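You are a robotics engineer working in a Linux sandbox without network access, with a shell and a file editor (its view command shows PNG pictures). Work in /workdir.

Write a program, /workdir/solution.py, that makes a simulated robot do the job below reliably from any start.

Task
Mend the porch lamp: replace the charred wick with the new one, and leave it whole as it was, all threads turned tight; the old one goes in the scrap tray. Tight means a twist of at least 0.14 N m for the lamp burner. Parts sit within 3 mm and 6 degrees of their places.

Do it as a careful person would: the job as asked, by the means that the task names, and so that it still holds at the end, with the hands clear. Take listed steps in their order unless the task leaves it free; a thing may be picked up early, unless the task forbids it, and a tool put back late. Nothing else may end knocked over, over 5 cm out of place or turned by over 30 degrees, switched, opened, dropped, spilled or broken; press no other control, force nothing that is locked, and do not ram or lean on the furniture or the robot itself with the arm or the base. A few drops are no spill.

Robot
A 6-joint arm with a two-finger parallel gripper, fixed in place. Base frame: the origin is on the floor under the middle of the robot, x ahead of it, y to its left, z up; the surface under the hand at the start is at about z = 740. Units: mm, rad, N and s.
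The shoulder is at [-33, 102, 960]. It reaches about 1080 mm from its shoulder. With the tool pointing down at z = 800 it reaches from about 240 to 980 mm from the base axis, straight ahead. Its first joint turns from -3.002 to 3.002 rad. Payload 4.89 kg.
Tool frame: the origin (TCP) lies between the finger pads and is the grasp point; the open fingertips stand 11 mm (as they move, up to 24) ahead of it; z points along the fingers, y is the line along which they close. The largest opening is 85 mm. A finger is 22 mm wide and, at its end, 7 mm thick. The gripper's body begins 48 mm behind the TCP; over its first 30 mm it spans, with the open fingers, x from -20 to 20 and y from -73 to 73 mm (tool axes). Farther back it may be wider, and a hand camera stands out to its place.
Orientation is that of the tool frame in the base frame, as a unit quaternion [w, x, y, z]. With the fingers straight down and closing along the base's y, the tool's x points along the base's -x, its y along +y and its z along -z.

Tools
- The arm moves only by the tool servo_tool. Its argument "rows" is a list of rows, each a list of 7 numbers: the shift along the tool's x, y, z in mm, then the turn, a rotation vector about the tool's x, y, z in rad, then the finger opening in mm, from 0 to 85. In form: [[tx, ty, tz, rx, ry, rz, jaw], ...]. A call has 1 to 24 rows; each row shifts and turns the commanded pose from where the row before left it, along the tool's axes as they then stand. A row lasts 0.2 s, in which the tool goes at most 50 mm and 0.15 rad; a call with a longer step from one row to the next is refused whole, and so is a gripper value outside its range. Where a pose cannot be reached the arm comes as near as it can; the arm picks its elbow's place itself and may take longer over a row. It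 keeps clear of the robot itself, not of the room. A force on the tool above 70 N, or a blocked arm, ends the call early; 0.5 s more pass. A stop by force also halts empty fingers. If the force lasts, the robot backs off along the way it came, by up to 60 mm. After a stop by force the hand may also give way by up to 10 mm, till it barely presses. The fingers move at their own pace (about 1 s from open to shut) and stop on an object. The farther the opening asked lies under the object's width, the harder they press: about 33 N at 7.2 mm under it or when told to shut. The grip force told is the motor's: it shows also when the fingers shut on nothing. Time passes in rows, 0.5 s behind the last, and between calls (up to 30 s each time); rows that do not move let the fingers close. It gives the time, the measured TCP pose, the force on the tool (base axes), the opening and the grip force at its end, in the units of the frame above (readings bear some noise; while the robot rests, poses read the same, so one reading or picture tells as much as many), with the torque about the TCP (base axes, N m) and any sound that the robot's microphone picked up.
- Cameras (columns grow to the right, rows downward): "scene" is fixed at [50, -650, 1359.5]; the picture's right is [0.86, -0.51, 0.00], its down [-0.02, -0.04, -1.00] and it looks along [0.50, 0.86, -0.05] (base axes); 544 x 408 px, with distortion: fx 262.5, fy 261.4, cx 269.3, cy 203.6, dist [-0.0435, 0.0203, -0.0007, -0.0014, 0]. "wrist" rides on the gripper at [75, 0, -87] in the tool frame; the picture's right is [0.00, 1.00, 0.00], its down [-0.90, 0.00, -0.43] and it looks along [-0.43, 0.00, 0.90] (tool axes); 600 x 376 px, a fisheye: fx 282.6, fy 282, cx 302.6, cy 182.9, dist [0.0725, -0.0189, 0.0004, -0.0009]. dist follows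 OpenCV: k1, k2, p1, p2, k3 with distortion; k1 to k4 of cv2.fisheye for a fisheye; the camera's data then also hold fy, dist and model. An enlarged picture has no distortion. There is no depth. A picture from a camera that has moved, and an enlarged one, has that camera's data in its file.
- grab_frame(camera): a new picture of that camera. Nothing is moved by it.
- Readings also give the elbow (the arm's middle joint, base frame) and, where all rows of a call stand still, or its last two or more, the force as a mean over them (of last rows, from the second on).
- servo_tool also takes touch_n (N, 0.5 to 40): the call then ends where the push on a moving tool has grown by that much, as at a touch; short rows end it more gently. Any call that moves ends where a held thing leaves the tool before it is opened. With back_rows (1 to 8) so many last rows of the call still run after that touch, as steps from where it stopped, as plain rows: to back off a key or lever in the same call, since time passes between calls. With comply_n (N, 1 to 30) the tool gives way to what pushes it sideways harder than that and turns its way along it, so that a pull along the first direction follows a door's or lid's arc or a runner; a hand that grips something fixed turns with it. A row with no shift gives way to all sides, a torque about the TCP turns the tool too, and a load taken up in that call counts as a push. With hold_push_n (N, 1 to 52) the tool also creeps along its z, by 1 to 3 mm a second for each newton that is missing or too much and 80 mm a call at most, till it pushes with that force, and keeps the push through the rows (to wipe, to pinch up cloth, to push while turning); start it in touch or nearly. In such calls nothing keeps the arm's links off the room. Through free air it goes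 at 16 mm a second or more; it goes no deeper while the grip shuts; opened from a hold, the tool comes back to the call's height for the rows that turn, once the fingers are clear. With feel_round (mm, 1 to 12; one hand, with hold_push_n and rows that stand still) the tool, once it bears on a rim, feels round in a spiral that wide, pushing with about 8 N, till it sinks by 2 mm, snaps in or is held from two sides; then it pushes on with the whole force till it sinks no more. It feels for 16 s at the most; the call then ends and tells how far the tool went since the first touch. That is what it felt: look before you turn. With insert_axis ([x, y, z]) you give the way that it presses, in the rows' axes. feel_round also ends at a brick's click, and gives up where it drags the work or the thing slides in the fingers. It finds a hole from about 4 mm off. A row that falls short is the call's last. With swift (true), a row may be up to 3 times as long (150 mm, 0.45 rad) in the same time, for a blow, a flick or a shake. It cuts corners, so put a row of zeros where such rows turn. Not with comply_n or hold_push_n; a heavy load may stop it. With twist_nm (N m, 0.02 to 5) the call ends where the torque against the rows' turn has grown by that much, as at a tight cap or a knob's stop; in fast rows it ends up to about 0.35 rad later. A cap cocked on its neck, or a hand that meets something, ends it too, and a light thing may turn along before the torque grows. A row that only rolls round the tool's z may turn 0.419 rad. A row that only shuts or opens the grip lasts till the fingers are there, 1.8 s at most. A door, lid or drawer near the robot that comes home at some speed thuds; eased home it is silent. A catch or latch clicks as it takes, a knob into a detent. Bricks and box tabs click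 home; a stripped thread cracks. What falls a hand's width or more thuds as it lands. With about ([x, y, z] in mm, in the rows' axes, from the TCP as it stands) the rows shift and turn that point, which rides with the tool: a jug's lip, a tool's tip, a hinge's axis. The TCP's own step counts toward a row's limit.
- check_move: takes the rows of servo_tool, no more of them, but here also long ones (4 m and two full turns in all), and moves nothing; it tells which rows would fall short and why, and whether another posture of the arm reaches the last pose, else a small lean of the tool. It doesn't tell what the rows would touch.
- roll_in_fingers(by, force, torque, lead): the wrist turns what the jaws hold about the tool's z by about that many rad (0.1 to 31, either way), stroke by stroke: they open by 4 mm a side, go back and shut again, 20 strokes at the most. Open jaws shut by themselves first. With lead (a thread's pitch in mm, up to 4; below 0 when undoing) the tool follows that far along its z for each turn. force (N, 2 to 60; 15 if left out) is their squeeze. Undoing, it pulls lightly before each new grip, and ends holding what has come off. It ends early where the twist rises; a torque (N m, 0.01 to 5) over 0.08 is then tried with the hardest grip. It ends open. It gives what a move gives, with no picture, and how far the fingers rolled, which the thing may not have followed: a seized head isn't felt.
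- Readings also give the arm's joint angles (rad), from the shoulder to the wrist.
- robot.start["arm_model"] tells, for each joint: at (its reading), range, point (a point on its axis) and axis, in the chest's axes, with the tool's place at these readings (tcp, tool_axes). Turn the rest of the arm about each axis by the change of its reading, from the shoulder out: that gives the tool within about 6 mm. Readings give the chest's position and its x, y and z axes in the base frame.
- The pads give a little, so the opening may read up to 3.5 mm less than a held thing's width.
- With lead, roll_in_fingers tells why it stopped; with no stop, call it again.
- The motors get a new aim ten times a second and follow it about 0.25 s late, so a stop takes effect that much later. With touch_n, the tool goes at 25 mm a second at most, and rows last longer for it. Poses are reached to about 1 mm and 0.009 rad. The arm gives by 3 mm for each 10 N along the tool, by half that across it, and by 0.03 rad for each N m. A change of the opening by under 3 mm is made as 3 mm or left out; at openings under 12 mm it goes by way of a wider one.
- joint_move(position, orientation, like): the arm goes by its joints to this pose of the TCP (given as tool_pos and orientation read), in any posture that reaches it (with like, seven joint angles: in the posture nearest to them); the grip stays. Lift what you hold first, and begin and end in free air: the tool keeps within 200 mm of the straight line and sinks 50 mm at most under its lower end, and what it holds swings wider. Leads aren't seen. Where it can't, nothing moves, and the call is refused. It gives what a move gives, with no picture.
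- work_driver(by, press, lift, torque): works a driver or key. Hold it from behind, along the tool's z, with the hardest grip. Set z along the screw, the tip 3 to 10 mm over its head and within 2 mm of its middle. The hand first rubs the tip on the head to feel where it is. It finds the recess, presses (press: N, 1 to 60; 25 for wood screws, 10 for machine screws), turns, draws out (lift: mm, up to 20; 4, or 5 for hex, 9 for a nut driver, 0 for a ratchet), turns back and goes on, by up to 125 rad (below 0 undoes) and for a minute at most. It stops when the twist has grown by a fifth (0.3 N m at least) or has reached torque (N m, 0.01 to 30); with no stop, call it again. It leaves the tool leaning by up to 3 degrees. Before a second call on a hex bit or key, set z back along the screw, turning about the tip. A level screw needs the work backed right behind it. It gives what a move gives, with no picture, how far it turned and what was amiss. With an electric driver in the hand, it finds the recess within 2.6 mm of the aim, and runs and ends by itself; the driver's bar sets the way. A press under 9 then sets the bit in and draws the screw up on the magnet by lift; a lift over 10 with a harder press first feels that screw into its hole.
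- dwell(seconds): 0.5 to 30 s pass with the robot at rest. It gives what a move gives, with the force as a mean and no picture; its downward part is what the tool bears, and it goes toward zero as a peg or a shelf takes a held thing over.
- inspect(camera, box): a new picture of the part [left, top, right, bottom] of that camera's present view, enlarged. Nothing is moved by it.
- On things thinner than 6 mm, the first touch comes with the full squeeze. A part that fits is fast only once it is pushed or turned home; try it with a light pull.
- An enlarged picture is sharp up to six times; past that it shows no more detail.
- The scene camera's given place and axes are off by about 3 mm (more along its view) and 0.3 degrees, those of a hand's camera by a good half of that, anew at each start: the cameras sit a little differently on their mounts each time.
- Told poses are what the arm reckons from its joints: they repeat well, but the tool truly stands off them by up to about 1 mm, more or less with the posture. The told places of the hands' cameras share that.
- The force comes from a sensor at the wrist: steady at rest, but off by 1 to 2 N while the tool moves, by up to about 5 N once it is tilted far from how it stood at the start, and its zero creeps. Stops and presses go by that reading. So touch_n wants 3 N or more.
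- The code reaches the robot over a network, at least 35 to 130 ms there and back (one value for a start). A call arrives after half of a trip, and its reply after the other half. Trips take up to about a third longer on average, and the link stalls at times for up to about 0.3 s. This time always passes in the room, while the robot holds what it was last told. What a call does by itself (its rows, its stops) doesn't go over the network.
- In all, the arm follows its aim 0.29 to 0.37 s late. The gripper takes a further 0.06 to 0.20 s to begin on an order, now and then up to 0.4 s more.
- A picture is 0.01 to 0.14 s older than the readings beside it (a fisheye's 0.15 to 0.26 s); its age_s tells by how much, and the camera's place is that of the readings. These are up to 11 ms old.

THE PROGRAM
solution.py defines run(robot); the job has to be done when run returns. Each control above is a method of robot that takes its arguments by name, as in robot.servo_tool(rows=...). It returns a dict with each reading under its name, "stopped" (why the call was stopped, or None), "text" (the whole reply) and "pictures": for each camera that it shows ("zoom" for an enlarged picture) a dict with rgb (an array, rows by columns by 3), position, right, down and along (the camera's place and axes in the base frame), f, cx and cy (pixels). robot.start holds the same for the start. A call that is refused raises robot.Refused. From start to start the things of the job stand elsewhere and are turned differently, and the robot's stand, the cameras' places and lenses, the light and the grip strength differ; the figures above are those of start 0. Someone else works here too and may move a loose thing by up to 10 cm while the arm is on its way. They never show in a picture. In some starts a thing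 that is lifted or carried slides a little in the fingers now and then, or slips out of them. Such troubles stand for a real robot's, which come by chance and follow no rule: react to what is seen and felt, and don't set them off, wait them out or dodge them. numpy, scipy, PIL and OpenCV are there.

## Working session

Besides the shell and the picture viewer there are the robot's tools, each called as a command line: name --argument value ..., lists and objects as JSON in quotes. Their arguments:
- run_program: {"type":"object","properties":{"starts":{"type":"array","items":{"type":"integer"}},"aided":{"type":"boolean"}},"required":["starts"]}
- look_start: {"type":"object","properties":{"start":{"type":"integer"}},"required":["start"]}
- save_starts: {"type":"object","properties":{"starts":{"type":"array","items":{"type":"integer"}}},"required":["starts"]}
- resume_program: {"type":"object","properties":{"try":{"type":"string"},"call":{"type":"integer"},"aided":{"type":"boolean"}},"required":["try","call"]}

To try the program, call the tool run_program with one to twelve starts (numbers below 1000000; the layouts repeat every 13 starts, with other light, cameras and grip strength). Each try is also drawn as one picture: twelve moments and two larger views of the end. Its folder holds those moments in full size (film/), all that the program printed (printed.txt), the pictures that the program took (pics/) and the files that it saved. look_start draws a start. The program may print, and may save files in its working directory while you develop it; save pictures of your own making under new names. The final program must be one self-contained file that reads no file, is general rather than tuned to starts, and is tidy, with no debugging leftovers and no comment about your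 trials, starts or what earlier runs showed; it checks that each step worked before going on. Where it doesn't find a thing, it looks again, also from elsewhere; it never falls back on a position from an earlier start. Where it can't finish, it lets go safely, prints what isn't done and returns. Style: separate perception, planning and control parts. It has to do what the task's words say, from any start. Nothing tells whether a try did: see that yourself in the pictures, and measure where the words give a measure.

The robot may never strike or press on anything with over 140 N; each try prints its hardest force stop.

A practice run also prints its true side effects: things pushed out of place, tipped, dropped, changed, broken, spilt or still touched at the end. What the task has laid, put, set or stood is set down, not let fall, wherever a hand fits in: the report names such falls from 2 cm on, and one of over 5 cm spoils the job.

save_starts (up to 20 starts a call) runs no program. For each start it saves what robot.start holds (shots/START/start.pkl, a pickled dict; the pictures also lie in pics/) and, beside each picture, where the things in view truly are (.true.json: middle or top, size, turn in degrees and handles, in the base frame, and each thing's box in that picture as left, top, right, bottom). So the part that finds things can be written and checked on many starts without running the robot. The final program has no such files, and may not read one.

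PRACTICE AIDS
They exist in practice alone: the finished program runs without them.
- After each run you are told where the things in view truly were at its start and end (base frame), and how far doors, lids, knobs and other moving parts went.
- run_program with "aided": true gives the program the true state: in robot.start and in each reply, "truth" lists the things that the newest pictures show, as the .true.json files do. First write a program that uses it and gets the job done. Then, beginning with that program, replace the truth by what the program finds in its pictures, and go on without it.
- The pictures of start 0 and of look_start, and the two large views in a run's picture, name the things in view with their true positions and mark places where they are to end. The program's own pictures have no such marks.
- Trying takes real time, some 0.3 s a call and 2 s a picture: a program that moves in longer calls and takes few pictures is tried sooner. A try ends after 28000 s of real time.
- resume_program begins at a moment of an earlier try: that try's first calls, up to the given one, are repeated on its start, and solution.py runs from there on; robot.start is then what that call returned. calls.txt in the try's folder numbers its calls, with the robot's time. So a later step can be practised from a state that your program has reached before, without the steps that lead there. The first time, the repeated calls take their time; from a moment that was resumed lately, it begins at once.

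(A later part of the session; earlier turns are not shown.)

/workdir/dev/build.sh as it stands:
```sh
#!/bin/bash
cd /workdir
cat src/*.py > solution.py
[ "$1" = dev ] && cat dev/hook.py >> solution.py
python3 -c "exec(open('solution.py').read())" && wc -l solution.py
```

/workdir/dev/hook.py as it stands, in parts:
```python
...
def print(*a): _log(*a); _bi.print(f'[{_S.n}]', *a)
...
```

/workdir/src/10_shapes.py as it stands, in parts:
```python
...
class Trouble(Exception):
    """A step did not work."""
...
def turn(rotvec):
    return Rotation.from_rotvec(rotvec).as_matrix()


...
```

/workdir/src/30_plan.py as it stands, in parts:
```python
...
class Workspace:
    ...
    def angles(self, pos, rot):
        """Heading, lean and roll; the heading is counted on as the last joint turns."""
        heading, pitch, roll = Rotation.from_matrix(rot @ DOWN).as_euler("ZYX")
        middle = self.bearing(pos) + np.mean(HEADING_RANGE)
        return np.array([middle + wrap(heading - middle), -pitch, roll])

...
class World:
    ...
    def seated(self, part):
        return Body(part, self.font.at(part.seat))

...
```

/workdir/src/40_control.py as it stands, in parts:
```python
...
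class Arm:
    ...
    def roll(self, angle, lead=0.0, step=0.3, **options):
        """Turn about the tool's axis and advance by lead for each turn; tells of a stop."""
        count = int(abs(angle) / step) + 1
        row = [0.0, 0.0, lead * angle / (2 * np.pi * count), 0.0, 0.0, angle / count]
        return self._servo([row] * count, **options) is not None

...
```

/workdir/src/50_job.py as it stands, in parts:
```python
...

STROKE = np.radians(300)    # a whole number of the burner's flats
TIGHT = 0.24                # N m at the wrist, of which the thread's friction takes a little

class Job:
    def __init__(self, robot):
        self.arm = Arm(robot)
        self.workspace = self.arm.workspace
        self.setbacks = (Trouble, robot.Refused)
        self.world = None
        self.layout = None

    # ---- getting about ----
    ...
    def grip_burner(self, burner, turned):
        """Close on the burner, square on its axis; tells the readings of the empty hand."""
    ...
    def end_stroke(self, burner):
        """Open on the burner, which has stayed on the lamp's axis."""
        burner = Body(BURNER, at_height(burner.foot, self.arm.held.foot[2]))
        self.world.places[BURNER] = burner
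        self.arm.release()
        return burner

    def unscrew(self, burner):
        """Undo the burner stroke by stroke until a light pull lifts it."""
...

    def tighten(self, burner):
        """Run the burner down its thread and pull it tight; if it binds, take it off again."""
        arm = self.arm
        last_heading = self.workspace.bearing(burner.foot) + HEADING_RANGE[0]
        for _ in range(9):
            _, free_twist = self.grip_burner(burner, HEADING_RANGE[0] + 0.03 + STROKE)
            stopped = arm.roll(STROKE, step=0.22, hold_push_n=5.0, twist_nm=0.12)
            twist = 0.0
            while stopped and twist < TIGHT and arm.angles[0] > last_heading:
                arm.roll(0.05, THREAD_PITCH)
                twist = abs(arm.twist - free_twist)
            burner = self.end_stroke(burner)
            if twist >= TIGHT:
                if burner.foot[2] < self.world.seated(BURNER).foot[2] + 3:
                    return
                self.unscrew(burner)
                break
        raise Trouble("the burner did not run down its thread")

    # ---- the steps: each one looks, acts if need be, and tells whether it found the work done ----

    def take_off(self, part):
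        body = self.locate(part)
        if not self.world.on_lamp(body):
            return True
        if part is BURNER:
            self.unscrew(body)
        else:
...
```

resume_program --try "015_start12" --call 309 --aided true

```text
start 12: the program ran to its end; ended at 558 s after 27 calls; force stops 0; side effects: none; picture: runs/016_start12/film.png
truly, at the start (base frame, mm): lamp font middle [595.0, 608.0, 798.0], turned -70.0 degrees; new wick middle [266.0, 759.0, 751.0], turned -40.0 degrees; glass chimney middle [595.0, 608.0, 920.0], turned -70.0 degrees; enamel shade middle [595.0, 608.0, 916.0], turned -70.0 degrees; lamp burner middle [595.0, 608.0, 841.0], turned -70.0 degrees; scrap tray inside top [730.0, 409.0, 744.0], turned -34.0 degrees
truly, at the end (base frame, mm): lamp font middle [595.0, 608.0, 798.0], turned -70.0 degrees; new wick middle [595.0, 607.0, 839.0], turned -34.0 degrees; flame spreader middle [785.0, 176.0, 760.0], turned -105.0 degrees; glass chimney middle [376.0, 525.0, 807.0], turned -60.0 degrees; enamel shade middle [537.0, 436.0, 764.0], turned -76.0 degrees; lamp burner middle [595.0, 608.0, 841.0], turned -48.0 degrees; charred wick middle [733.0, 411.0, 765.0], turned -102.0 degrees; scrap tray inside top [730.0, 409.0, 744.0], turned -34.0 degrees; porch lamp leaflet middle [651.0, 863.0, 873.0], turned -44.0 degrees; scrap tray middle [730.0, 409.0, 752.0], turned -34.0 degrees; wick board middle [319.0, 827.0, 751.0], turned -41.0 degrees
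free [-0.05, -0.07, 0.03] -3.0095216234939364
grip [-0.08, -0.06, 0.06] 46.7
0 0.022 -0.18 46.7 [-81.0]
1 0.042 -0.16 46.7 [-80.0]
2 0.07 -0.16 46.7 [-78.0]
3 0.092 -0.15 46.7 [-77.0]
4 0.119 -0.13 46.7 [-75.0]
5 0.145 -0.14 46.7 [-74.0]
6 0.171 -0.12 46.7 [-72.0]
7 0.193 -0.1 46.7 [-71.0]
8 0.222 -0.11 46.7 [-69.0]
9 0.244 -0.08 46.7 [-68.0]
10 0.273 -0.07 46.7 [-66.0]
11 0.299 -0.06 46.7 [-65.0]
12 0.322 -0.05 46.7 [-64.0]
13 0.346 -0.02 46.7 [-62.0]
14 0.375 0.0 46.7 [-61.0]
15 0.398 -0.01 46.7 [-59.0]
16 0.423 -0.01 46.7 [-58.0]
17 0.45 0.01 46.7 [-56.0]
18 0.475 -0.01 46.7 [-55.0]
19 0.498 0.0 46.7 [-53.0]
20 0.521 -0.01 46.7 [-52.0]
21 0.547 -0.01 46.7 [-51.0]
22 0.575 -0.01 46.7 [-49.0]
23 0.598 -0.01 46.7 [-48.0]
```

resume_program --try "015_start12" --call 102 --aided true

```text
start 12: the program ran to its end; ended at 196 s after 27 calls; force stops 0; side effects: none; picture: runs/017_start12/film.png
truly, at the start (base frame, mm): lamp font middle [595.0, 608.0, 798.0], turned -70.0 degrees; new wick middle [266.0, 759.0, 751.0], turned -40.0 degrees; glass chimney middle [595.0, 608.0, 920.0], turned -70.0 degrees; enamel shade middle [595.0, 608.0, 916.0], turned -70.0 degrees; lamp burner middle [595.0, 608.0, 841.0], turned -70.0 degrees; scrap tray inside top [730.0, 409.0, 744.0], turned -34.0 degrees
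truly, at the end (base frame, mm): lamp font middle [595.0, 608.0, 798.0], turned -70.0 degrees; new wick middle [266.0, 759.0, 751.0], turned -40.0 degrees; flame spreader middle [785.0, 176.0, 760.0], turned -105.0 degrees; glass chimney middle [376.0, 525.0, 807.0], turned -60.0 degrees; enamel shade middle [537.0, 436.0, 764.0], turned -76.0 degrees; lamp burner middle [595.0, 608.0, 841.0], turned -36.0 degrees; charred wick middle [595.0, 608.0, 839.0], turned -70.0 degrees; scrap tray inside top [730.0, 409.0, 744.0], turned -34.0 degrees; porch lamp leaflet middle [651.0, 863.0, 873.0], turned -44.0 degrees; scrap tray middle [730.0, 409.0, 752.0], turned -34.0 degrees; wick board middle [319.0, 827.0, 751.0], turned -41.0 degrees
free [-0.04, -0.03, 0.03] 1.1765429202579059
grip [-0.07, -0.09, 0.0] 48.3
0 0.007 -0.25 48.3 [-69.0]
1 0.036 -0.24 48.3 [-68.0]
2 0.059 -0.24 48.3 [-66.0]
3 0.09 -0.23 48.3 [-65.0]
4 0.11 -0.22 48.3 [-63.0]
5 0.138 -0.2 48.3 [-62.0]
6 0.163 -0.2 48.3 [-60.0]
7 0.186 -0.18 48.3 [-59.0]
8 0.214 -0.17 48.3 [-57.0]
9 0.241 -0.14 48.3 [-56.0]
10 0.263 -0.15 48.3 [-55.0]
11 0.294 -0.12 48.3 [-53.0]
12 0.314 -0.13 48.3 [-52.0]
13 0.342 -0.1 48.3 [-50.0]
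14 0.369 -0.09 48.3 [-49.0]
15 0.391 -0.06 48.3 [-47.0]
16 0.414 -0.06 48.3 [-46.0]
17 0.439 -0.05 48.3 [-45.0]
18 0.464 -0.03 48.3 [-43.0]
19 0.492 -0.01 48.3 [-42.0]
20 0.519 -0.03 48.3 [-40.0]
21 0.547 -0.02 48.3 [-38.0]
22 0.568 -0.02 48.3 [-37.0]
23 0.594 -0.02 48.3 [-36.0]
```

```bash
cd /workdir; cat > solution.py <<'E'
import numpy as np
from scipy.spatial.transform import Rotation
def run(robot):
    def yaw(o): return Rotation.from_quat(np.roll(o['orientation'], -1)).as_euler('ZYX')[0]
    S=[0.]*6
    o=robot.servo_tool(rows=[S+[64]]*3); print('free',o['moment'],yaw(o))
    o=robot.servo_tool(rows=[[0,0,0,0,0,-0.349,64]]*6+[S+[64]]*3); print('free',o['moment'],yaw(o))
    o=robot.servo_tool(rows=[S+[36]]*3); y0=yaw(o); print('grip',o['moment'],o['finger_gap'])
    for k in range(30):
        o=robot.servo_tool(rows=[[0,0,0,0,0,0.05,36]]); m=o['moment'][2]
        o=robot.servo_tool(rows=[S+[36]]*3)
        print(k,round(yaw(o)-y0,3),m,o['moment'][2],o['finger_gap'],[(t['yaw']) for t in o.get('truth',[]) if 'burner' in t['name'] or 'font' in t['name']],[l for l in o['text'].split('\n') if 'sound' in l])
    robot.servo_tool(rows=[S+[64]]*3)
E
```

```text
(no output)
```

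resume_program --try "015_start12" --call 309 --aided true

```text
start 12: the program ran to its end; ended at 593 s after 64 calls; force stops 0; side effects: none; picture: runs/018_start12/film.png
truly, at the start (base frame, mm): lamp font middle [595.0, 608.0, 798.0], turned -70.0 degrees; new wick middle [266.0, 759.0, 751.0], turned -40.0 degrees; glass chimney middle [595.0, 608.0, 920.0], turned -70.0 degrees; enamel shade middle [595.0, 608.0, 916.0], turned -70.0 degrees; lamp burner middle [595.0, 608.0, 841.0], turned -70.0 degrees; scrap tray inside top [730.0, 409.0, 744.0], turned -34.0 degrees
truly, at the end (base frame, mm): lamp font middle [595.0, 608.0, 798.0], turned -135.0 degrees; new wick middle [595.0, 607.0, 839.0], turned -99.0 degrees; flame spreader middle [785.0, 176.0, 760.0], turned -105.0 degrees; glass chimney middle [376.0, 525.0, 807.0], turned -60.0 degrees; enamel shade middle [537.0, 436.0, 764.0], turned -76.0 degrees; lamp burner middle [595.0, 608.0, 841.0], turned -154.0 degrees; charred wick middle [733.0, 411.0, 765.0], turned -102.0 degrees; scrap tray inside top [730.0, 409.0, 744.0], turned -34.0 degrees; porch lamp leaflet middle [651.0, 863.0, 873.0], turned -44.0 degrees; scrap tray middle [730.0, 409.0, 752.0], turned -34.0 degrees; wick board middle [319.0, 827.0, 751.0], turned -41.0 degrees
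free [-0.1, 0.02, 0.03] -3.0095216234939364
free [-0.04, -0.08, 0.01] -0.9156682350292327
grip [-0.03, 0.02, -0.01] 48.3
0 -0.038 0.28 0.27 48.3 [-70.0, -84.0] []
1 -0.092 0.27 0.23 48.3 [-70.0, -87.0] []
2 -0.14 0.4 0.33 48.3 [-70.0, -90.0] []
3 -0.193 0.27 0.26 48.0 [-70.0, -90.0] []
4 -0.249 0.02 0.02 47.7 [-70.0, -90.0] []
5 -0.3 -0.01 -0.01 46.7 [-70.0, -90.0] []
6 -0.329 0.58 0.54 46.7 [-70.0, -90.0] []
7 -0.379 0.61 0.47 46.4 [-73.0, -92.0] []
8 -0.435 0.54 0.46 46.4 [-75.0, -95.0] []
9 -0.481 0.57 0.52 46.7 [-78.0, -98.0] []
10 -0.528 0.71 0.69 46.7 [-81.0, -100.0] []
11 -0.577 0.71 0.57 46.7 [-83.0, -103.0] []
12 -0.63 0.64 0.61 46.7 [-86.0, -106.0] []
13 -0.678 0.7 0.59 46.7 [-89.0, -109.0] []
14 -0.733 0.71 0.7 46.7 [-92.0, -112.0] []
15 -0.782 0.66 0.56 46.7 [-95.0, -114.0] []
16 -0.832 0.61 0.56 46.7 [-97.0, -117.0] []
17 -0.882 0.67 0.65 46.7 [-100.0, -120.0] []
18 -0.939 0.59 0.5 46.7 [-104.0, -123.0] []
19 -0.982 0.64 0.56 46.7 [-106.0, -126.0] []
20 -1.028 0.69 0.59 46.7 [-109.0, -128.0] []
21 -1.084 0.52 0.47 46.7 [-112.0, -132.0] []
22 -1.134 0.51 0.6 46.7 [-115.0, -134.0] []
23 -1.183 0.55 0.53 46.7 [-117.0, -137.0] []
24 -1.232 0.57 0.53 46.7 [-120.0, -140.0] []
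25 -1.279 0.63 0.65 46.7 [-123.0, -143.0] []
26 -1.328 0.65 0.62 46.7 [-126.0, -146.0] []
27 -1.376 0.69 0.7 46.7 [-129.0, -148.0] []
28 -1.429 0.72 0.71 46.7 [-132.0, -151.0] []
29 -1.481 0.56 0.67 46.7 [-135.0, -154.0] []
```

```bash
cd /workdir; python3 - <<'E'
s=open('src/50_job.py').read()
old=s[s.index('    def tighten(self, burner):'):s.index('    # ---- the steps')]
new='''    def screw_stroke(self, burner, twists):
        """One stroke down the thread: briskly while it runs free, in small steps once it bites."""
        arm = self.arm
        _, free_twist = self.grip_burner(burner, HEADING_RANGE[0] + 0.03 + STROKE)
        last_heading, stopped = arm.angles[0] - STROKE, False
        while arm.angles[0] > last_heading + 0.05 and not is_tight(twists):
            if stopped or twists[-1] > BITE:
                stopped = arm.roll(0.04, THREAD_PITCH)
            else:
                angle = min(arm.angles[0] - last_heading, STROKE / 2)
                stopped = arm.roll(angle, step=0.11, hold_push_n=5.0, twist_nm=BITE)
            twists.append(abs(arm.twist - free_twist))
        return self.end_stroke(burner)

    def tighten(self, burner):
        """Run the burner down its thread and pull it tight; if it binds, take it off again."""
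        twists = [0.0]
        for _ in range(9):
            burner = self.screw_stroke(burner, twists)
            if is_tight(twists):
                if burner.foot[2] < self.world.seated(BURNER).foot[2] + 3:
                    return
                self.unscrew(burner)
                break
        raise Trouble("the burner did not run down its thread")

'''
s=s.replace(old,new)
old=s[s.index('STROKE = '):s.index('class Job')]
new='''STROKE = np.radians(300)    # as far as the last joint turns in one go
BITE = 0.10                 # N m at the wrist: the burner begins to bear on its seat
TIGHT = 0.32                # N m at the wrist, which reads more than the thread keeps


def is_tight(twists):
    """The twist has reached its mark, or stays firm while the whole lamp begins to turn."""
    return twists[-1] > TIGHT or min(twists[-6:]) > 0.65 * TIGHT


'''
s=s.replace(old,new)
open('src/50_job.py','w').write(s)
E
sh dev/build.sh dev
```

```text
1595 solution.py
```

```bash
cd /workdir; python3 - <<'E'
s=open('src/50_job.py').read()
s=s.replace('''        while arm.angles[0] > last_heading + 0.05 and not is_tight(twists):
            if stopped or twists[-1] > BITE:
                stopped = arm.roll(0.04, THREAD_PITCH)
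            else:
                angle = min(arm.angles[0] - last_heading, STROKE / 2)
                stopped = arm.roll(angle, step=0.11, hold_push_n=5.0, twist_nm=BITE)
''','''        for _ in range(40):
            left = arm.angles[0] - last_heading
            if left < 0.05 or is_tight(twists):
                break
            if stopped or twists[-1] > BITE:
                stopped = arm.roll(0.04, THREAD_PITCH)
            else:
                stopped = arm.roll(min(left, STROKE / 2), step=0.11, hold_push_n=5.0, twist_nm=BITE)
''')
open('src/50_job.py','w').write(s)
E
sh dev/build.sh dev
```

```text
1597 solution.py
```

run_program --starts '[101,102,103,104,105,106]' --aided true

```text
start 101: the program ran to its end; ended at 627 s after 369 calls; force stops 0; side effects: none; picture: runs/019_start101/film.png
truly, at the start (base frame, mm): lamp font middle [615.0, 607.0, 798.0], turned -25.0 degrees; new wick middle [417.0, 811.0, 770.0], turned 22.0 degrees; glass chimney middle [615.0, 607.0, 920.0], turned -25.0 degrees; enamel shade middle [615.0, 607.0, 916.0], turned -25.0 degrees; lamp burner middle [615.0, 607.0, 841.0], turned -25.0 degrees; scrap tray inside top [822.0, 383.0, 744.0], turned -46.0 degrees
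truly, at the end (base frame, mm): lamp font middle [615.0, 606.0, 798.0], turned -26.0 degrees; flame spreader middle [615.0, 607.0, 858.0], turned -23.0 degrees; glass chimney middle [616.0, 606.0, 920.0], turned -25.0 degrees; enamel shade middle [616.0, 606.0, 916.0], turned -25.0 degrees; lamp burner middle [615.0, 606.0, 841.0], turned -46.0 degrees; charred wick middle [826.0, 384.0, 765.0], turned -46.0 degrees; scrap tray inside top [822.0, 383.0, 744.0], turned -46.0 degrees
[369] The lamp is mended.

start 102: the program ran to its end; ended at 718 s after 392 calls; force stops 0; side effects: none; picture: runs/019_start102/film.png
truly, at the start (base frame, mm): lamp font middle [460.0, 626.0, 798.0], turned -49.0 degrees; new wick middle [346.0, 661.0, 770.0], turned -174.0 degrees; glass chimney middle [460.0, 626.0, 920.0], turned -49.0 degrees; enamel shade middle [460.0, 626.0, 916.0], turned -49.0 degrees; lamp burner middle [460.0, 626.0, 841.0], turned -49.0 degrees; scrap tray inside top [741.0, 345.0, 744.0], turned -77.0 degrees
truly, at the end (base frame, mm): lamp font middle [461.0, 625.0, 798.0], turned 162.0 degrees; flame spreader middle [461.0, 625.0, 858.0], turned -48.0 degrees; glass chimney middle [461.0, 627.0, 920.0], turned -51.0 degrees; enamel shade middle [461.0, 627.0, 916.0], turned -48.0 degrees; lamp burner middle [461.0, 625.0, 841.0], turned 108.0 degrees; charred wick middle [744.0, 346.0, 765.0], turned 131.0 degrees; scrap tray inside top [741.0, 345.0, 744.0], turned -77.0 degrees
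truly, parts that move: cake box left back ear turns from 90 (shut) to 0 (open) degrees: 0 at the start, 0 to 0 on the way, 0 at the end
[64] SLIDE? glass chimney tool [  0.56   0.11 123.78] moved [-0.13 -0.26  3.88] swing 0.004 sup 0.92
[67] Setback: the glass chimney does not come to rest as it should.
[72] SLIDE? glass chimney tool [  0.15  -0.13 128.73] moved [-0.41 -0.24  4.85] swing 0.002 sup 0.88
[152] Setback: the burner slipped out of the fingers.
[392] The lamp is mended.

start 103: the program ran to its end; ended at 785 s after 460 calls; force stops 0; side effects: none; picture: runs/019_start103/film.png
truly, at the start (base frame, mm): lamp font middle [595.0, 608.0, 798.0], turned -70.0 degrees; new wick middle [266.0, 759.0, 751.0], turned -40.0 degrees; glass chimney middle [595.0, 608.0, 920.0], turned -70.0 degrees; enamel shade middle [595.0, 608.0, 916.0], turned -70.0 degrees; lamp burner middle [595.0, 608.0, 841.0], turned -70.0 degrees; scrap tray inside top [730.0, 409.0, 744.0], turned -34.0 degrees
truly, at the end (base frame, mm): lamp font middle [595.0, 607.0, 798.0], turned -70.0 degrees; flame spreader middle [595.0, 608.0, 858.0], turned -105.0 degrees; glass chimney middle [596.0, 607.0, 920.0], turned -69.0 degrees; enamel shade middle [596.0, 607.0, 915.0], turned -74.0 degrees; lamp burner middle [595.0, 607.0, 841.0], turned -89.0 degrees; charred wick middle [733.0, 411.0, 765.0], turned -87.0 degrees; scrap tray inside top [730.0, 409.0, 744.0], turned -34.0 degrees
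[386] SLIDE? flame spreader tool [-1.01  0.23 55.6 ] moved [0.06 0.14 3.72] swing 0.008 sup 0.91
[409] SLIDE? glass chimney tool [  0.46  -0.37 138.17] moved [ 0.01 -0.56 18.02] swing 0.005 sup 0.84
[460] The lamp is mended.

start 104: the program ran to its end; ended at 718 s after 394 calls; force stops 0; side effects: none; picture: runs/019_start104/film.png
truly, at the start (base frame, mm): lamp font middle [437.0, 568.0, 798.0], turned 22.0 degrees; new wick middle [407.0, 835.0, 751.0], turned 136.0 degrees; glass chimney middle [437.0, 568.0, 920.0], turned 22.0 degrees; enamel shade middle [437.0, 568.0, 916.0], turned 22.0 degrees; lamp burner middle [437.0, 568.0, 841.0], turned 22.0 degrees; scrap tray inside top [725.0, 400.0, 744.0], turned -50.0 degrees
truly, at the end (base frame, mm): lamp font middle [436.0, 568.0, 798.0], turned 21.0 degrees; flame spreader middle [436.0, 568.0, 858.0], turned 38.0 degrees; glass chimney middle [437.0, 569.0, 920.0], turned 21.0 degrees; enamel shade middle [437.0, 569.0, 916.0], turned 22.0 degrees; lamp burner middle [436.0, 568.0, 841.0], turned 0.0 degrees; charred wick middle [728.0, 402.0, 765.0], turned -18.0 degrees; scrap tray inside top [725.0, 400.0, 744.0], turned -50.0 degrees
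[84] Setback: the flame spreader slipped out of the fingers.
[394] The lamp is mended.

start 105: the program ran to its end; ended at 655 s after 367 calls; force stops 0; side effects: none; picture: runs/019_start105/film.png
truly, at the start (base frame, mm): lamp font middle [578.0, 670.0, 798.0], turned -39.0 degrees; new wick middle [413.0, 737.0, 770.0], turned 143.0 degrees; glass chimney middle [578.0, 670.0, 920.0], turned -39.0 degrees; enamel shade middle [578.0, 670.0, 916.0], turned -39.0 degrees; lamp burner middle [578.0, 670.0, 841.0], turned -39.0 degrees; scrap tray inside top [838.0, 421.0, 744.0], turned -49.0 degrees
truly, at the end (base frame, mm): lamp font middle [578.0, 670.0, 798.0], turned -39.0 degrees; flame spreader middle [578.0, 669.0, 858.0], turned -39.0 degrees; glass chimney middle [578.0, 669.0, 920.0], turned -39.0 degrees; enamel shade middle [578.0, 669.0, 916.0], turned -38.0 degrees; lamp burner middle [578.0, 670.0, 841.0], turned -59.0 degrees; charred wick middle [841.0, 423.0, 765.0], turned -62.0 degrees; scrap tray inside top [838.0, 421.0, 744.0], turned -49.0 degrees
[367] The lamp is mended.

start 106: the program ran to its end; ended at 666 s after 371 calls; force stops 0; side effects: none; picture: runs/019_start106/film.png
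truly, at the start (base frame, mm): lamp font middle [627.0, 632.0, 798.0], turned -31.0 degrees; new wick middle [319.0, 856.0, 761.0], turned -68.0 degrees; glass chimney middle [627.0, 632.0, 920.0], turned -31.0 degrees; enamel shade middle [627.0, 632.0, 916.0], turned -31.0 degrees; lamp burner middle [627.0, 632.0, 841.0], turned -31.0 degrees; scrap tray inside top [785.0, 519.0, 744.0], turned -21.0 degrees
truly, at the end (base frame, mm): lamp font middle [627.0, 632.0, 798.0], turned -32.0 degrees; flame spreader middle [627.0, 631.0, 858.0], turned -31.0 degrees; glass chimney middle [628.0, 632.0, 920.0], turned -31.0 degrees; enamel shade middle [628.0, 632.0, 916.0], turned -41.0 degrees; lamp burner middle [627.0, 632.0, 841.0], turned -50.0 degrees; charred wick middle [788.0, 521.0, 765.0], turned -44.0 degrees; scrap tray inside top [785.0, 519.0, 744.0], turned -21.0 degrees
truly, parts that move: cake box left side turns from 90 (shut) to 0 (open) degrees: 0 at the start, 0 to 0 on the way, 0 at the end
[371] The lamp is mended.
```

```bash
cd /workdir; awk '/# unscrew/{f=1} /# scrap charred/{f=0} f' runs/019_start102/log.txt | cut -c1-210; awk '/# tighten/{f=1} /# put_on flame/{f=0} f' runs/019_start102/log.txt | cut -c1-210
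```

```text
# unscrew burner
   109 t187 n23 d[ 0.3 -0.1 12.3] r2.82 j68  -> [460.7, 625.4, 886.0] F[0.0, -0.7, 0.6] Mz0.0 g69.1/0.1 
   110 t188 n2 d[ 0.1 -1.1 -0.7] r0.00 j68  -> [460.0, 626.1, 886.1] F[-0.1, -0.2, 0.2] Mz0.0 g69.1/0.0 
   111 t190 n7 d[-0.1 -0.  26.1] r-0.00 j68 {'touch_n': 6.0} -> [459.5, 625.7, 860.8] F[-0.4, 0.0, 0.1] Mz0.01 g68.8/0.1 
   112 t191 n2 d[-0.  0.  0.] r0.00 j68  -> [459.3, 625.7, 860.9] F[0.1, -0.1, 0.3] Mz0.01 g68.8/0.0 
   113 t193 n3 d[0. 0. 0.] r0.00 j68  -> [459.3, 625.7, 860.8] F[-0.12, -0.12, 0.25] Mz0.01 g68.8/0.1 
   114 t194 n2 d[0. 0. 0.] r0.00 j36  -> [459.6, 625.7, 860.9] F[0.65, -0.57, 0.72] Mz0.01 g47.4/27.7 
   115 t199 n18 d[ 0.   0.  -2.5] r-5.24 j36 {'twist_nm': 1.0} -> [459.0, 625.8, 863.5] F[-3.6, -1.1, 2.7] Mz-0.03 g46.7/27.6 
   116 t200 n4 d[ 0.   0.  -1.2] r0.00 j36  -> [459.0, 625.8, 863.5] F[-3.74, -0.97, 0.78] Mz-0.04 g46.7/28.3 
   117 t202 n4 d[ 0.   0.  -1.2] r0.00 j36  -> [459.0, 625.8, 863.5] F[-3.43, -0.65, -1.12] Mz-0.03 g46.7/27.6 
   118 t204 n4 d[ 0.   0.  -1.2] r0.00 j36  -> [459.0, 625.8, 863.5] F[-3.06, -0.33, -3.21] Mz-0.02 g46.7/27.8 
   119 t205 n4 d[ 0.   0.  -1.2] r0.00 j36  -> [459.0, 625.8, 863.5] F[-3.12, -0.02, -5.6] Mz0.01 g46.7/28.2 
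   120 t207 n4 d[-0.  -0.   4.8] r0.00 j36  -> [459.0, 625.8, 863.5] F[-2.82, 1.28, 0.62] Mz0.03 g46.7/27.9 
   121 t208 n2 d[0. 0. 0.] r0.00 j64  -> [459.3, 625.5, 862.2] F[-0.65, 0.21, 0.16] Mz0.01 g64.0/0.0 
   122 t212 n14 d[0. 0. 0.] r5.24 j64  -> [459.2, 625.6, 862.5] F[0.0, -0.1, 0.0] Mz0.0 g64.0/0.0 
   123 t213 n2 d[0.2 0.2 0. ] r-0.00 j64  -> [459.2, 625.6, 862.6] F[-0.1, -0.4, 0.1] Mz-0.01 g64.0/0.0 
   124 t214 n3 d[0. 0. 0.] r0.00 j64  -> [459.2, 625.6, 862.6] F[-0.07, -0.29, 0.01] Mz-0.02 g64.0/0.0 
   125 t216 n2 d[0. 0. 0.] r0.00 j36  -> [460.0, 626.2, 862.8] F[-0.53, 0.39, 0.36] Mz0.0 g48.6/27.8 
   126 t220 n18 d[ 0.   0.  -2.5] r-5.24 j36 {'twist_nm': 1.0} -> [460.0, 626.0, 865.1] F[-0.2, -0.1, 3.0] Mz-0.04 g48.6/27.9 
   127 t222 n4 d[ 0.   0.  -1.2] r0.00 j36  -> [460.0, 626.0, 865.1] F[0.01, -0.17, 0.48] Mz0.03 g48.6/27.6 
   128 t223 n4 d[ 0.   0.  -1.2] r0.00 j36  -> [460.0, 626.1, 865.1] F[0.01, -0.13, -2.43] Mz0.03 g48.6/27.2 
   129 t225 n4 d[ 0.   0.  -1.2] r0.00 j36  -> [460.0, 626.1, 865.1] F[-0.01, -0.22, -7.7] Mz0.03 g48.6/28.1 
   130 t226 n4 d[-0.  -0.   3.6] r0.00 j36  -> [460.0, 626.1, 865.1] F[-1.01, -1.17, 1.0] Mz0.03 g48.6/27.8 
   131 t228 n2 d[0. 0. 0.] r0.00 j64  -> [460.1, 625.9, 864.3] F[-0.31, -0.27, 0.43] Mz0.01 g64.0/0.0 
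   132 t231 n14 d[0. 0. 0.] r5.24 j64  -> [460.0, 626.0, 864.2] F[-0.2, 0.1, 0.4] Mz0.0 g64.0/0.0 
   133 t232 n2 d[0.1 0.1 0.1] r-0.00 j64  -> [460.0, 626.1, 864.3] F[-0.3, 0.0, 0.7] Mz0.0 g64.0/0.1 
   134 t234 n3 d[0. 0. 0.] r0.00 j64  -> [459.9, 626.1, 864.3] F[-0.22, 0.01, 0.45] Mz0.0 g64.0/0.0 
   135 t235 n2 d[0. 0. 0.] r0.00 j36  -> [459.9, 626.1, 864.3] F[-0.4, -0.01, 0.83] Mz0.01 g48.6/27.7 
   136 t240 n18 d[ 0.   0.  -2.5] r-5.24 j36 {'twist_nm': 1.0} -> [460.1, 625.9, 866.6] F[-1.4, -0.6, 2.7] Mz-0.05 g48.6/27.4 
   137 t241 n4 d[-0.  -0.  -1.2] r0.00 j36  -> [460.1, 625.9, 866.6] F[-0.92, -0.19, 0.42] Mz0.01 g48.6/27.6 
   138 t243 n4 d[-0.  -0.  -1.2] r0.00 j36  -> [460.1, 625.9, 866.6] F[-0.82, -0.1, -4.74] Mz0.0 g48.6/27.6 
   139 t244 n4 d[0.  0.  2.4] r0.00 j36  -> [460.1, 625.9, 866.6] F[-1.64, -0.91, 1.26] Mz0.0 g48.6/28.0 
   140 t246 n2 d[0. 0. 0.] r0.00 j64  -> [459.9, 625.8, 866.3] F[-0.26, -0.24, 0.28] Mz-0.02 g64.6/0.1 
   141 t250 n14 d[0. 0. 0.] r5.24 j64  -> [459.8, 625.9, 866.3] F[0.2, -0.3, -0.1] Mz-0.02 g64.6/0.0 
   142 t251 n2 d[-0.1 -0.1 -0.1] r-0.00 j64  -> [459.8, 625.9, 866.3] F[-0.1, -0.2, -0.1] Mz-0.02 g64.6/0.1 
   143 t252 n2 d[ 0.  -0.  -1.3] r-0.00 j64  -> [459.8, 625.9, 867.4] F[0.0, 0.0, -0.4] Mz-0.01 g64.6/0.1 
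   144 t253 n3 d[0. 0. 0.] r0.00 j64  -> [459.7, 625.9, 867.3] F[0.18, 0.0, -0.38] Mz-0.01 g64.6/0.0 
   145 t255 n2 d[0. 0. 0.] r0.00 j36  -> [459.8, 625.9, 867.4] F[0.54, -0.36, 0.02] Mz-0.01 g46.7/27.6 
   146 t259 n18 d[ 0.   0.  -2.5] r-5.24 j36 {'twist_nm': 1.0} -> [459.6, 626.0, 869.0] F[0.0, 0.4, 0.2] Mz-0.01 g46.7/27.9 
   147 t261 n4 d[-0.  -0.  -1.2] r0.00 j36  -> [459.7, 626.3, 869.7] F[0.22, 0.44, -0.64] Mz-0.01 g46.7/27.7 
   148 t262 n4 d[-0.  -0.  -1.2] r0.00 j36  -> [459.6, 626.1, 871.5] F[-0.04, 0.52, -0.92] Mz-0.02 g46.7/27.9 
   149 t264 n4 d[-0.  -0.  -1.2] r0.00 j36  -> [460.0, 625.8, 872.9] F[0.16, 0.58, -0.89] Mz-0.03 g46.7/28.0 
   150 t266 n4 d[-0.  -0.  -1.2] r0.00 j36  -> [460.1, 625.9, 873.9] F[0.31, 0.45, -0.71] Mz-0.03 g46.7/27.8 
   151 t268 n10 d[  0.3   0.1 -37.1] r0.00 j36 {'touch_n': 9.0} -> [459.9, 626.0, 911.4] F[-0.7, 0.5, -0.5] Mz-0.02 g35.8/0.0 stopped in row 10: the held thing left the tool; the command
   152 t270 n2 d[0. 0. 0.] r0.00 j64  -> [459.9, 626.0, 911.4] F[-0.8, 0.36, -0.35] Mz-0.02 g64.0/0.1 
Setback: the burner slipped out of the fingers.
# take_off burner
   153 t275 n20 d[-0.   0.1 12.4] r2.42 j85  -> [459.7, 625.7, 897.7] F[-0.4, 0.2, 1.0] Mz-0.01 g85.1/0.1 
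   154 t276 n2 d[-0.2  0.  -1.3] r-0.00 j85  -> [459.8, 625.8, 898.8] F[0.1, -0.1, 0.4] Mz-0.01 g85.1/0.0 
   155 t277 n3 d[0. 0. 0.] r0.00 j85  -> [459.9, 625.8, 898.7] F[0.04, 0.07, 0.47] Mz-0.01 g85.1/0.0 
   156 inspect [224, 111, 384, 272]
  * find_upright burner mid [459.83 625.62 849.99] foot_z 827.5 ax [-0.002, -0.005, 1.0] sup 0.91 view 1.00 (0.5s)  TRUE [460.0, 626.0, 850.0] yaw 70.0 tilt 0
# unscrew burner
   157 t283 n23 d[-0.1 -0.2  3.3] r2.82 j68  -> [459.9, 626.1, 895.2] F[-0.7, 0.2, 0.1] Mz0.0 g69.1/0.0 
   158 t285 n7 d[-0.1  0.  26. ] r-0.00 j68 {'touch_n': 6.0} -> [460.0, 626.2, 868.6] F[-0.4, 0.4, 0.7] Mz-0.01 g68.8/0.1 
   159 t286 n2 d[ 0.  0. -0.] r0.00 j68  -> [459.9, 626.2, 868.7] F[-0.2, -0.2, 1.0] Mz0.0 g68.8/0.1 
   160 t288 n3 d[0. 0. 0.] r0.00 j68  -> [459.9, 626.2, 868.6] F[-0.22, -0.19, 0.99] Mz-0.01 g68.8/0.0 
   161 t290 n2 d[0. 0. 0.] r0.00 j36  -> [459.9, 626.2, 868.7] F[-0.2, -0.19, 1.1] Mz-0.01 g48.6/27.5 
   162 t295 n18 d[ 0.   0.  -2.5] r-5.24 j36 {'twist_nm': 1.0} -> [460.2, 625.7, 870.3] F[0.0, 1.3, -0.1] Mz-0.44 g47.4/27.9 
   163 t297 n4 d[ 0.  -0.  -1.2] r0.00 j36  -> [460.4, 625.8, 872.0] F[-0.42, 0.04, -1.19] Mz-0.03 g47.4/27.6 
   164 t298 n4 d[ 0.  -0.  -1.2] r0.00 j36  -> [460.3, 625.6, 872.7] F[-0.49, -0.26, -1.26] Mz-0.03 g47.4/27.5 
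   165 t300 n4 d[ 0.  -0.  -1.2] r0.00 j36  -> [460.2, 625.6, 873.8] F[-0.64, -0.57, -1.22] Mz-0.03 g47.4/27.8 
   166 t301 n4 d[ 0.  -0.  -1.2] r0.00 j36  -> [460.3, 625.7, 875.0] F[-0.63, -0.38, -1.34] Mz-0.02 g47.4/27.5 
   167 t304 n9 d[  0.5   0.1 -34.8] r0.00 j36 {'touch_n': 9.0} -> [460.5, 626.2, 910.5] F[-0.4, -0.2, -1.7] Mz-0.02 g47.4/28.1 
   168 t305 n3 d[0. 0. 0.] r0.00 j36  -> [460.5, 626.2, 910.4] F[-0.51, -0.12, -1.51] Mz-0.02 g47.4/28.2 
   169 inspect [207, 135, 402, 330]
  * find_in_hand burner mid [461.11 626.43 889.92] foot_z 867.4 ax [0.004, 0.001, 1.0] sup 0.92 view 0.87 (0.9s) tool [ 0.29 -0.1  42.98] moved [ 0.99 -0.07  1.87] swing 0.010 TRUE [461.0, 626.0, 890.0] yaw -77
# set_down [118.59 756.14 740.  ]
   170 t307 n2 d[ 0.  -0.  -1.9] r0.00 j36  -> [460.7, 626.4, 912.3] F[-0.5, -0.1, -1.3] Mz-0.03 g47.4/28.1 
   171 t308 n2 d[-0.6  0.6 -0.9] r0.00 j36  -> [460.7, 626.1, 913.0] F[-0.1, -0.9, -0.7] Mz-0.01 g47.4/27.9 
   172 t312 n16 d[-302.2   79.    -1.1] r1.92 j36  -> [119.1, 757.2, 912.9] F[0.2, -0.6, -0.5] Mz-0.02 g47.4/28.1 
   173 t314 n6 d[-0.7 -0.1 80.1] r-0.00 j36  -> [118.6, 757.1, 833.3] F[-0.2, 0.4, 0.2] Mz-0.02 g47.4/28.0 
   174 t316 n3 d[0. 0. 0.] r0.00 j36  -> [118.6, 757.1, 833.2] F[-0.2, 0.46, 0.2] Mz-0.01 g47.4/27.8 
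   175 inspect [207, 131, 401, 325]
  * find_in_hand burner mid [118.7  756.4  812.77] foot_z 790.3 ax [-0.003, -0.0, 1.0] sup 0.91 view 0.88 (0.0s) tool [ 0.2  -0.07 42.93] moved [-0.1   0.03  0.05] swing 0.002 TRUE [119.0, 756.0, 813.0] yaw 172
   176 t317 n2 d[0.1 0.  0.2] r-0.00 j36  -> [118.6, 757.1, 833.2] F[0.0, 0.3, 0.1] Mz0.0 g47.4/27.8 
   177 t321 n16 d[-0.5  0.1 45. ] r0.00 j36 {'touch_n': 4.0} -> [118.8, 756.7, 788.1] F[0.2, 0.1, -0.8] Mz-0.01 g47.4/27.7 
   178 t323 n18 d[-0.2  0.  17. ] r0.00 j36 {'touch_n': 3.5} -> [118.8, 756.2, 782.9] F[-0.5, 0.4, 0.5] Mz-0.01 g47.4/27.7 stopped in row 10: the force on the tool changed by as much 
   179 t325 n2 d[0. 0. 0.] r0.00 j64  -> [118.8, 756.2, 783.0] F[-0.65, 0.34, 0.29] Mz0.0 g64.6/0.1 
   180 t326 n3 d[  0.3  -0.  -30.1] r0.00 j64  -> [118.5, 756.5, 813.0] F[-0.3, 0.0, -0.1] Mz-0.02 g64.6/0.0 
# take_off burner
   181 t327 n2 d[ 1.3 -0.4 -8. ] r0.00 j85  -> [118.5, 754.8, 821.3] F[0.1, 0.2, -0.2] Mz-0.01 g85.1/0.1 
   182 t329 n3 d[0. 0. 0.] r0.00 j85  -> [118.5, 754.7, 821.1] F[0.06, 0.25, -0.2] Mz-0.02 g85.1/0.0 
   183 inspect [224, 112, 384, 272]
  * find_upright burner mid [118.63 755.82 762.69] foot_z 740.2 ax [0.001, -0.007, 1.0] sup 0.97 view 1.00 (0.2s)  TRUE [119.0, 756.0, 762.0] yaw 173.0 tilt 0
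# tighten burner
   267 t480 n20 d[ 0.1  0.2 12.7] r-2.42 j68  -> [460.7, 626.1, 895.3] F[-0.1, 0.0, 1.1] Mz0.0 g67.8/0.1 
   268 t482 n7 d[-0.2  0.2 26. ] r0.00 j68 {'touch_n': 6.0} -> [461.0, 625.7, 868.9] F[0.3, 0.0, 1.1] Mz0.0 g67.8/0.0 
   269 t483 n2 d[-0.  0.  0.] r-0.00 j68  -> [461.0, 625.6, 868.9] F[0.6, -0.1, 1.0] Mz0.01 g67.8/0.1 
   270 t484 n3 d[0. 0. 0.] r0.00 j68  -> [461.0, 625.6, 868.9] F[0.65, 0.07, 0.97] Mz0.0 g67.8/0.1 
   271 t486 n2 d[0. 0. 0.] r0.00 j36  -> [461.0, 625.7, 869.0] F[0.65, 0.35, 1.05] Mz0.01 g47.7/28.1 
   272 t492 n24 d[0. 0. 0.] r2.62 j36 {'hold_push_n': 5.0, 'twist_nm': 0.1} -> [460.4, 625.6, 867.7] F[-0.4, 0.1, 6.0] Mz0.01 g47.7/27.5 
   273 t497 n24 d[0. 0. 0.] r2.62 j36 {'hold_push_n': 5.0, 'twist_nm': 0.1} -> [460.7, 626.1, 866.4] F[0.5, 0.3, 3.8] Mz0.03 g47.7/27.7 
   274 t499 n2 d[0. 0. 0.] r0.00 j64  -> [460.7, 625.9, 865.0] F[0.01, 0.16, 1.73] Mz0.0 g64.6/0.0 
   275 t502 n14 d[0. 0. 0.] r-5.23 j64  -> [461.0, 625.5, 864.9] F[0.2, 0.3, 0.4] Mz-0.01 g64.6/0.0 
   276 t503 n2 d[-0.3  0.6 -0.5] r0.00 j64  -> [460.3, 624.9, 865.6] F[0.0, 0.3, 0.2] Mz-0.01 g64.6/0.1 
   277 t505 n2 d[ 0.4 -0.5 -1.3] r-0.01 j64  -> [461.2, 625.8, 866.5] F[0.4, -0.3, 0.4] Mz0.0 g64.6/0.1 
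   278 t506 n3 d[0. 0. 0.] r0.00 j64  -> [461.2, 625.7, 866.5] F[0.49, -0.28, 0.43] Mz-0.02 g64.6/0.1 
   279 t508 n2 d[0. 0. 0.] r0.00 j36  -> [461.2, 625.8, 866.6] F[0.35, 0.04, 0.57] Mz-0.03 g48.0/28.1 
   280 t513 n24 d[0. 0. 0.] r2.62 j36 {'hold_push_n': 5.0, 'twist_nm': 0.1} -> [460.3, 625.4, 865.3] F[-0.8, -0.2, 4.6] Mz0.01 g48.0/27.6 
   281 t519 n24 d[0. 0. 0.] r2.62 j36 {'hold_push_n': 5.0, 'twist_nm': 0.1} -> [460.7, 625.9, 864.1] F[-1.8, 1.8, 5.4] Mz0.01 g48.0/27.6 
   282 t520 n2 d[0. 0. 0.] r0.00 j64  -> [460.6, 625.9, 864.1] F[0.15, 0.31, 1.24] Mz-0.02 g64.3/0.1 
   283 t524 n14 d[0. 0. 0.] r-5.23 j64  -> [461.2, 625.3, 862.1] F[0.1, 0.6, 0.6] Mz0.0 g64.3/0.0 
   284 t525 n2 d[-0.3  0.4 -0.3] r-0.00 j64  -> [461.3, 625.3, 862.2] F[0.1, 0.7, 0.5] Mz0.0 g64.3/0.1 
   285 t526 n2 d[-0.7 -0.4 -2.2] r-0.00 j64  -> [459.8, 625.4, 864.3] F[0.0, 0.1, 0.2] Mz-0.01 g64.3/0.1 
   286 t528 n3 d[0. 0. 0.] r0.00 j64  -> [459.8, 625.4, 864.2] F[0.05, 0.11, 0.19] Mz0.0 g64.3/0.1 
   287 t530 n2 d[0. 0. 0.] r0.00 j36  -> [459.8, 625.4, 864.3] F[0.06, 0.1, 0.31] Mz-0.01 g48.6/27.5 
   288 t536 n24 d[0. 0. 0.] r2.62 j36 {'hold_push_n': 5.0, 'twist_nm': 0.1} -> [461.2, 626.4, 863.0] F[3.3, 4.6, 5.2] Mz0.02 g48.6/27.7 
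   289 t541 n24 d[0. 0. 0.] r2.62 j36 {'hold_push_n': 5.0, 'twist_nm': 0.1} -> [460.5, 624.7, 861.9] F[0.9, -2.4, 5.1] Mz0.01 g48.6/27.8 
   290 t543 n2 d[0. 0. 0.] r0.00 j64  -> [460.5, 624.7, 861.9] F[0.49, 0.07, 1.24] Mz-0.02 g64.3/0.0 
   291 t547 n14 d[0. 0. 0.] r-5.23 j64  -> [460.1, 625.1, 859.3] F[0.4, -0.5, 1.3] Mz-0.02 g64.3/0.0 
   292 t548 n2 d[ 0.2 -0.7 -0.1] r0.00 j64  -> [459.9, 626.4, 859.5] F[-0.2, -0.4, 1.4] Mz0.0 g64.3/0.0 
   293 t549 n2 d[ 0.3  1.1 -2.5] r-0.01 j64  -> [461.3, 624.9, 862.1] F[-0.1, 0.2, -0.1] Mz-0.01 g64.3/0.1 
   294 t550 n3 d[0. 0. 0.] r0.00 j64  -> [461.3, 625.0, 862.1] F[-0.14, 0.29, -0.18] Mz-0.02 g64.3/0.1 
   295 t552 n2 d[0. 0. 0.] r0.00 j36  -> [460.9, 625.5, 862.5] F[-0.34, 2.18, 0.26] Mz0.0 g47.7/28.2 
   296 t557 n24 d[0. 0. 0.] r2.62 j36 {'hold_push_n': 5.0, 'twist_nm': 0.1} -> [460.3, 625.5, 861.4] F[-1.2, 1.4, 4.8] Mz0.02 g47.7/27.8 
   297 t559 n24 d[0. 0. 0.] r2.62 j36 {'hold_push_n': 5.0, 'twist_nm': 0.1} -> [460.8, 625.8, 861.3] F[1.0, 1.8, 1.4] Mz-0.22 g46.4/27.2 stopped in row 5: the torque grew by the amount asked; the c
   298 t560 n1 d[0. 0. 0.] r0.04 j36  -> [460.8, 625.8, 861.3] F[3.1, 3.4, 0.6] Mz0.2 g46.4/27.8 
   299 t561 n1 d[0. 0. 0.] r0.04 j36  -> [460.8, 625.8, 861.3] F[2.5, 3.2, 0.6] Mz0.22 g46.4/27.7 
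   300 t562 n1 d[0. 0. 0.] r0.04 j36  -> [460.8, 625.8, 861.2] F[2.4, 2.5, 1.1] Mz0.23 g46.4/27.4 
   301 t563 n1 d[0. 0. 0.] r0.04 j36  -> [460.8, 625.8, 861.2] F[0.8, 0.4, 1.1] Mz0.24 g46.4/27.4 
   302 t564 n1 d[0. 0. 0.] r0.04 j36  -> [460.8, 625.8, 861.2] F[-0.1, 0.1, 1.2] Mz0.37 g46.4/26.8 
   303 t565 n2 d[0. 0. 0.] r0.00 j64  -> [460.7, 625.8, 861.2] F[-0.38, 0.4, 1.2] Mz-0.02 g64.0/0.0 
```

```bash
cd /workdir; cat > solution.py <<'E'
import numpy as np
def run(robot):
    S=[0.]*6
    def show(k,o): print(k,o['tool_pos'],o['wrist_force'],o['moment'][2],o['finger_gap'],[(t['yaw'],t['centre'][2],t['tilt']) for t in o.get('truth',[]) if 'burner' in t['name'] or 'font' in t['name']],[l for l in o['text'].split('\n') if 'sound' in l])
    show('s',robot.servo_tool(rows=[S+[36.3]]*2))
    for k in range(9):
        show(k,robot.servo_tool(rows=[[0,0,-2.5/18,0,0,-0.291,36.3]]*2))
E
```

```text
(no output)
```

resume_program --try "019_start102" --call 161 --aided true

```text
start 102: the program ran to its end; ended at 301 s after 10 calls; force stops 0; side effects: wl burner is still touched; picture: runs/020_start102/film.png
truly, at the start (base frame, mm): lamp font middle [460.0, 626.0, 798.0], turned -49.0 degrees; new wick middle [346.0, 661.0, 770.0], turned -174.0 degrees; glass chimney middle [460.0, 626.0, 920.0], turned -49.0 degrees; enamel shade middle [460.0, 626.0, 916.0], turned -49.0 degrees; lamp burner middle [460.0, 626.0, 841.0], turned -49.0 degrees; scrap tray inside top [741.0, 345.0, 744.0], turned -77.0 degrees
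truly, at the end (base frame, mm): lamp font middle [461.0, 625.0, 798.0], turned 26.0 degrees; new wick middle [346.0, 661.0, 770.0], turned -174.0 degrees; flame spreader middle [747.0, 155.0, 760.0], turned -93.0 degrees; glass chimney middle [-1.0, 756.0, 807.0], turned -13.0 degrees; enamel shade middle [458.0, 436.0, 764.0], turned -58.0 degrees; lamp burner middle [460.0, 625.0, 852.0], turned -11.0 degrees; charred wick middle [461.0, 626.0, 839.0], turned 27.0 degrees; scrap tray inside top [741.0, 345.0, 744.0], turned -77.0 degrees; wick board middle [334.0, 713.0, 751.0], turned -47.0 degrees; porch lamp leaflet middle [636.0, 728.0, 873.0], turned -42.0 degrees; scrap tray middle [741.0, 345.0, 752.0], turned -77.0 degrees
s [459.7, 626.2, 868.6] [0.0, -0.2, 1.4] 0.0 48.6 [(-49.0, 798.0, 0), (70.0, 850.0, 0)] []
0 [459.6, 625.8, 867.7] [-1.4, -0.7, 0.1] -0.48 47.4 [(-33.0, 798.0, 0), (87.0, 850.0, 0)] []
1 [460.3, 626.2, 867.6] [-0.9, 0.3, 0.4] -0.56 48.0 [(-3.0, 798.0, 0), (117.0, 850.0, 0)] []
2 [460.2, 625.9, 867.7] [-0.5, -0.9, 0.1] -0.44 48.3 [(26.0, 798.0, 0), (146.0, 850.0, 0)] []
3 [460.7, 625.8, 869.3] [-0.4, -0.6, -0.1] -0.01 48.3 [(26.0, 798.0, 0), (-179.0, 851.0, 1)] []
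4 [460.7, 625.6, 869.6] [0.2, -0.5, -0.3] -0.01 48.3 [(26.0, 798.0, 0), (-146.0, 851.0, 1)] []
5 [459.9, 626.4, 870.3] [-0.3, 0.4, -0.3] -0.01 48.3 [(26.0, 798.0, 0), (-112.0, 852.0, 1)] []
6 [460.4, 626.1, 869.5] [0.3, -0.8, 0.4] -0.01 48.3 [(26.0, 798.0, 0), (-78.0, 851.0, 2)] []
7 [460.2, 626.2, 870.0] [-0.7, 0.3, 0.1] -0.03 48.3 [(26.0, 798.0, 0), (-44.0, 852.0, 3)] []
8 [460.0, 626.0, 870.5] [-0.3, -1.0, -0.7] -0.02 48.3 [(26.0, 798.0, 0), (-11.0, 852.0, 3)] []
```

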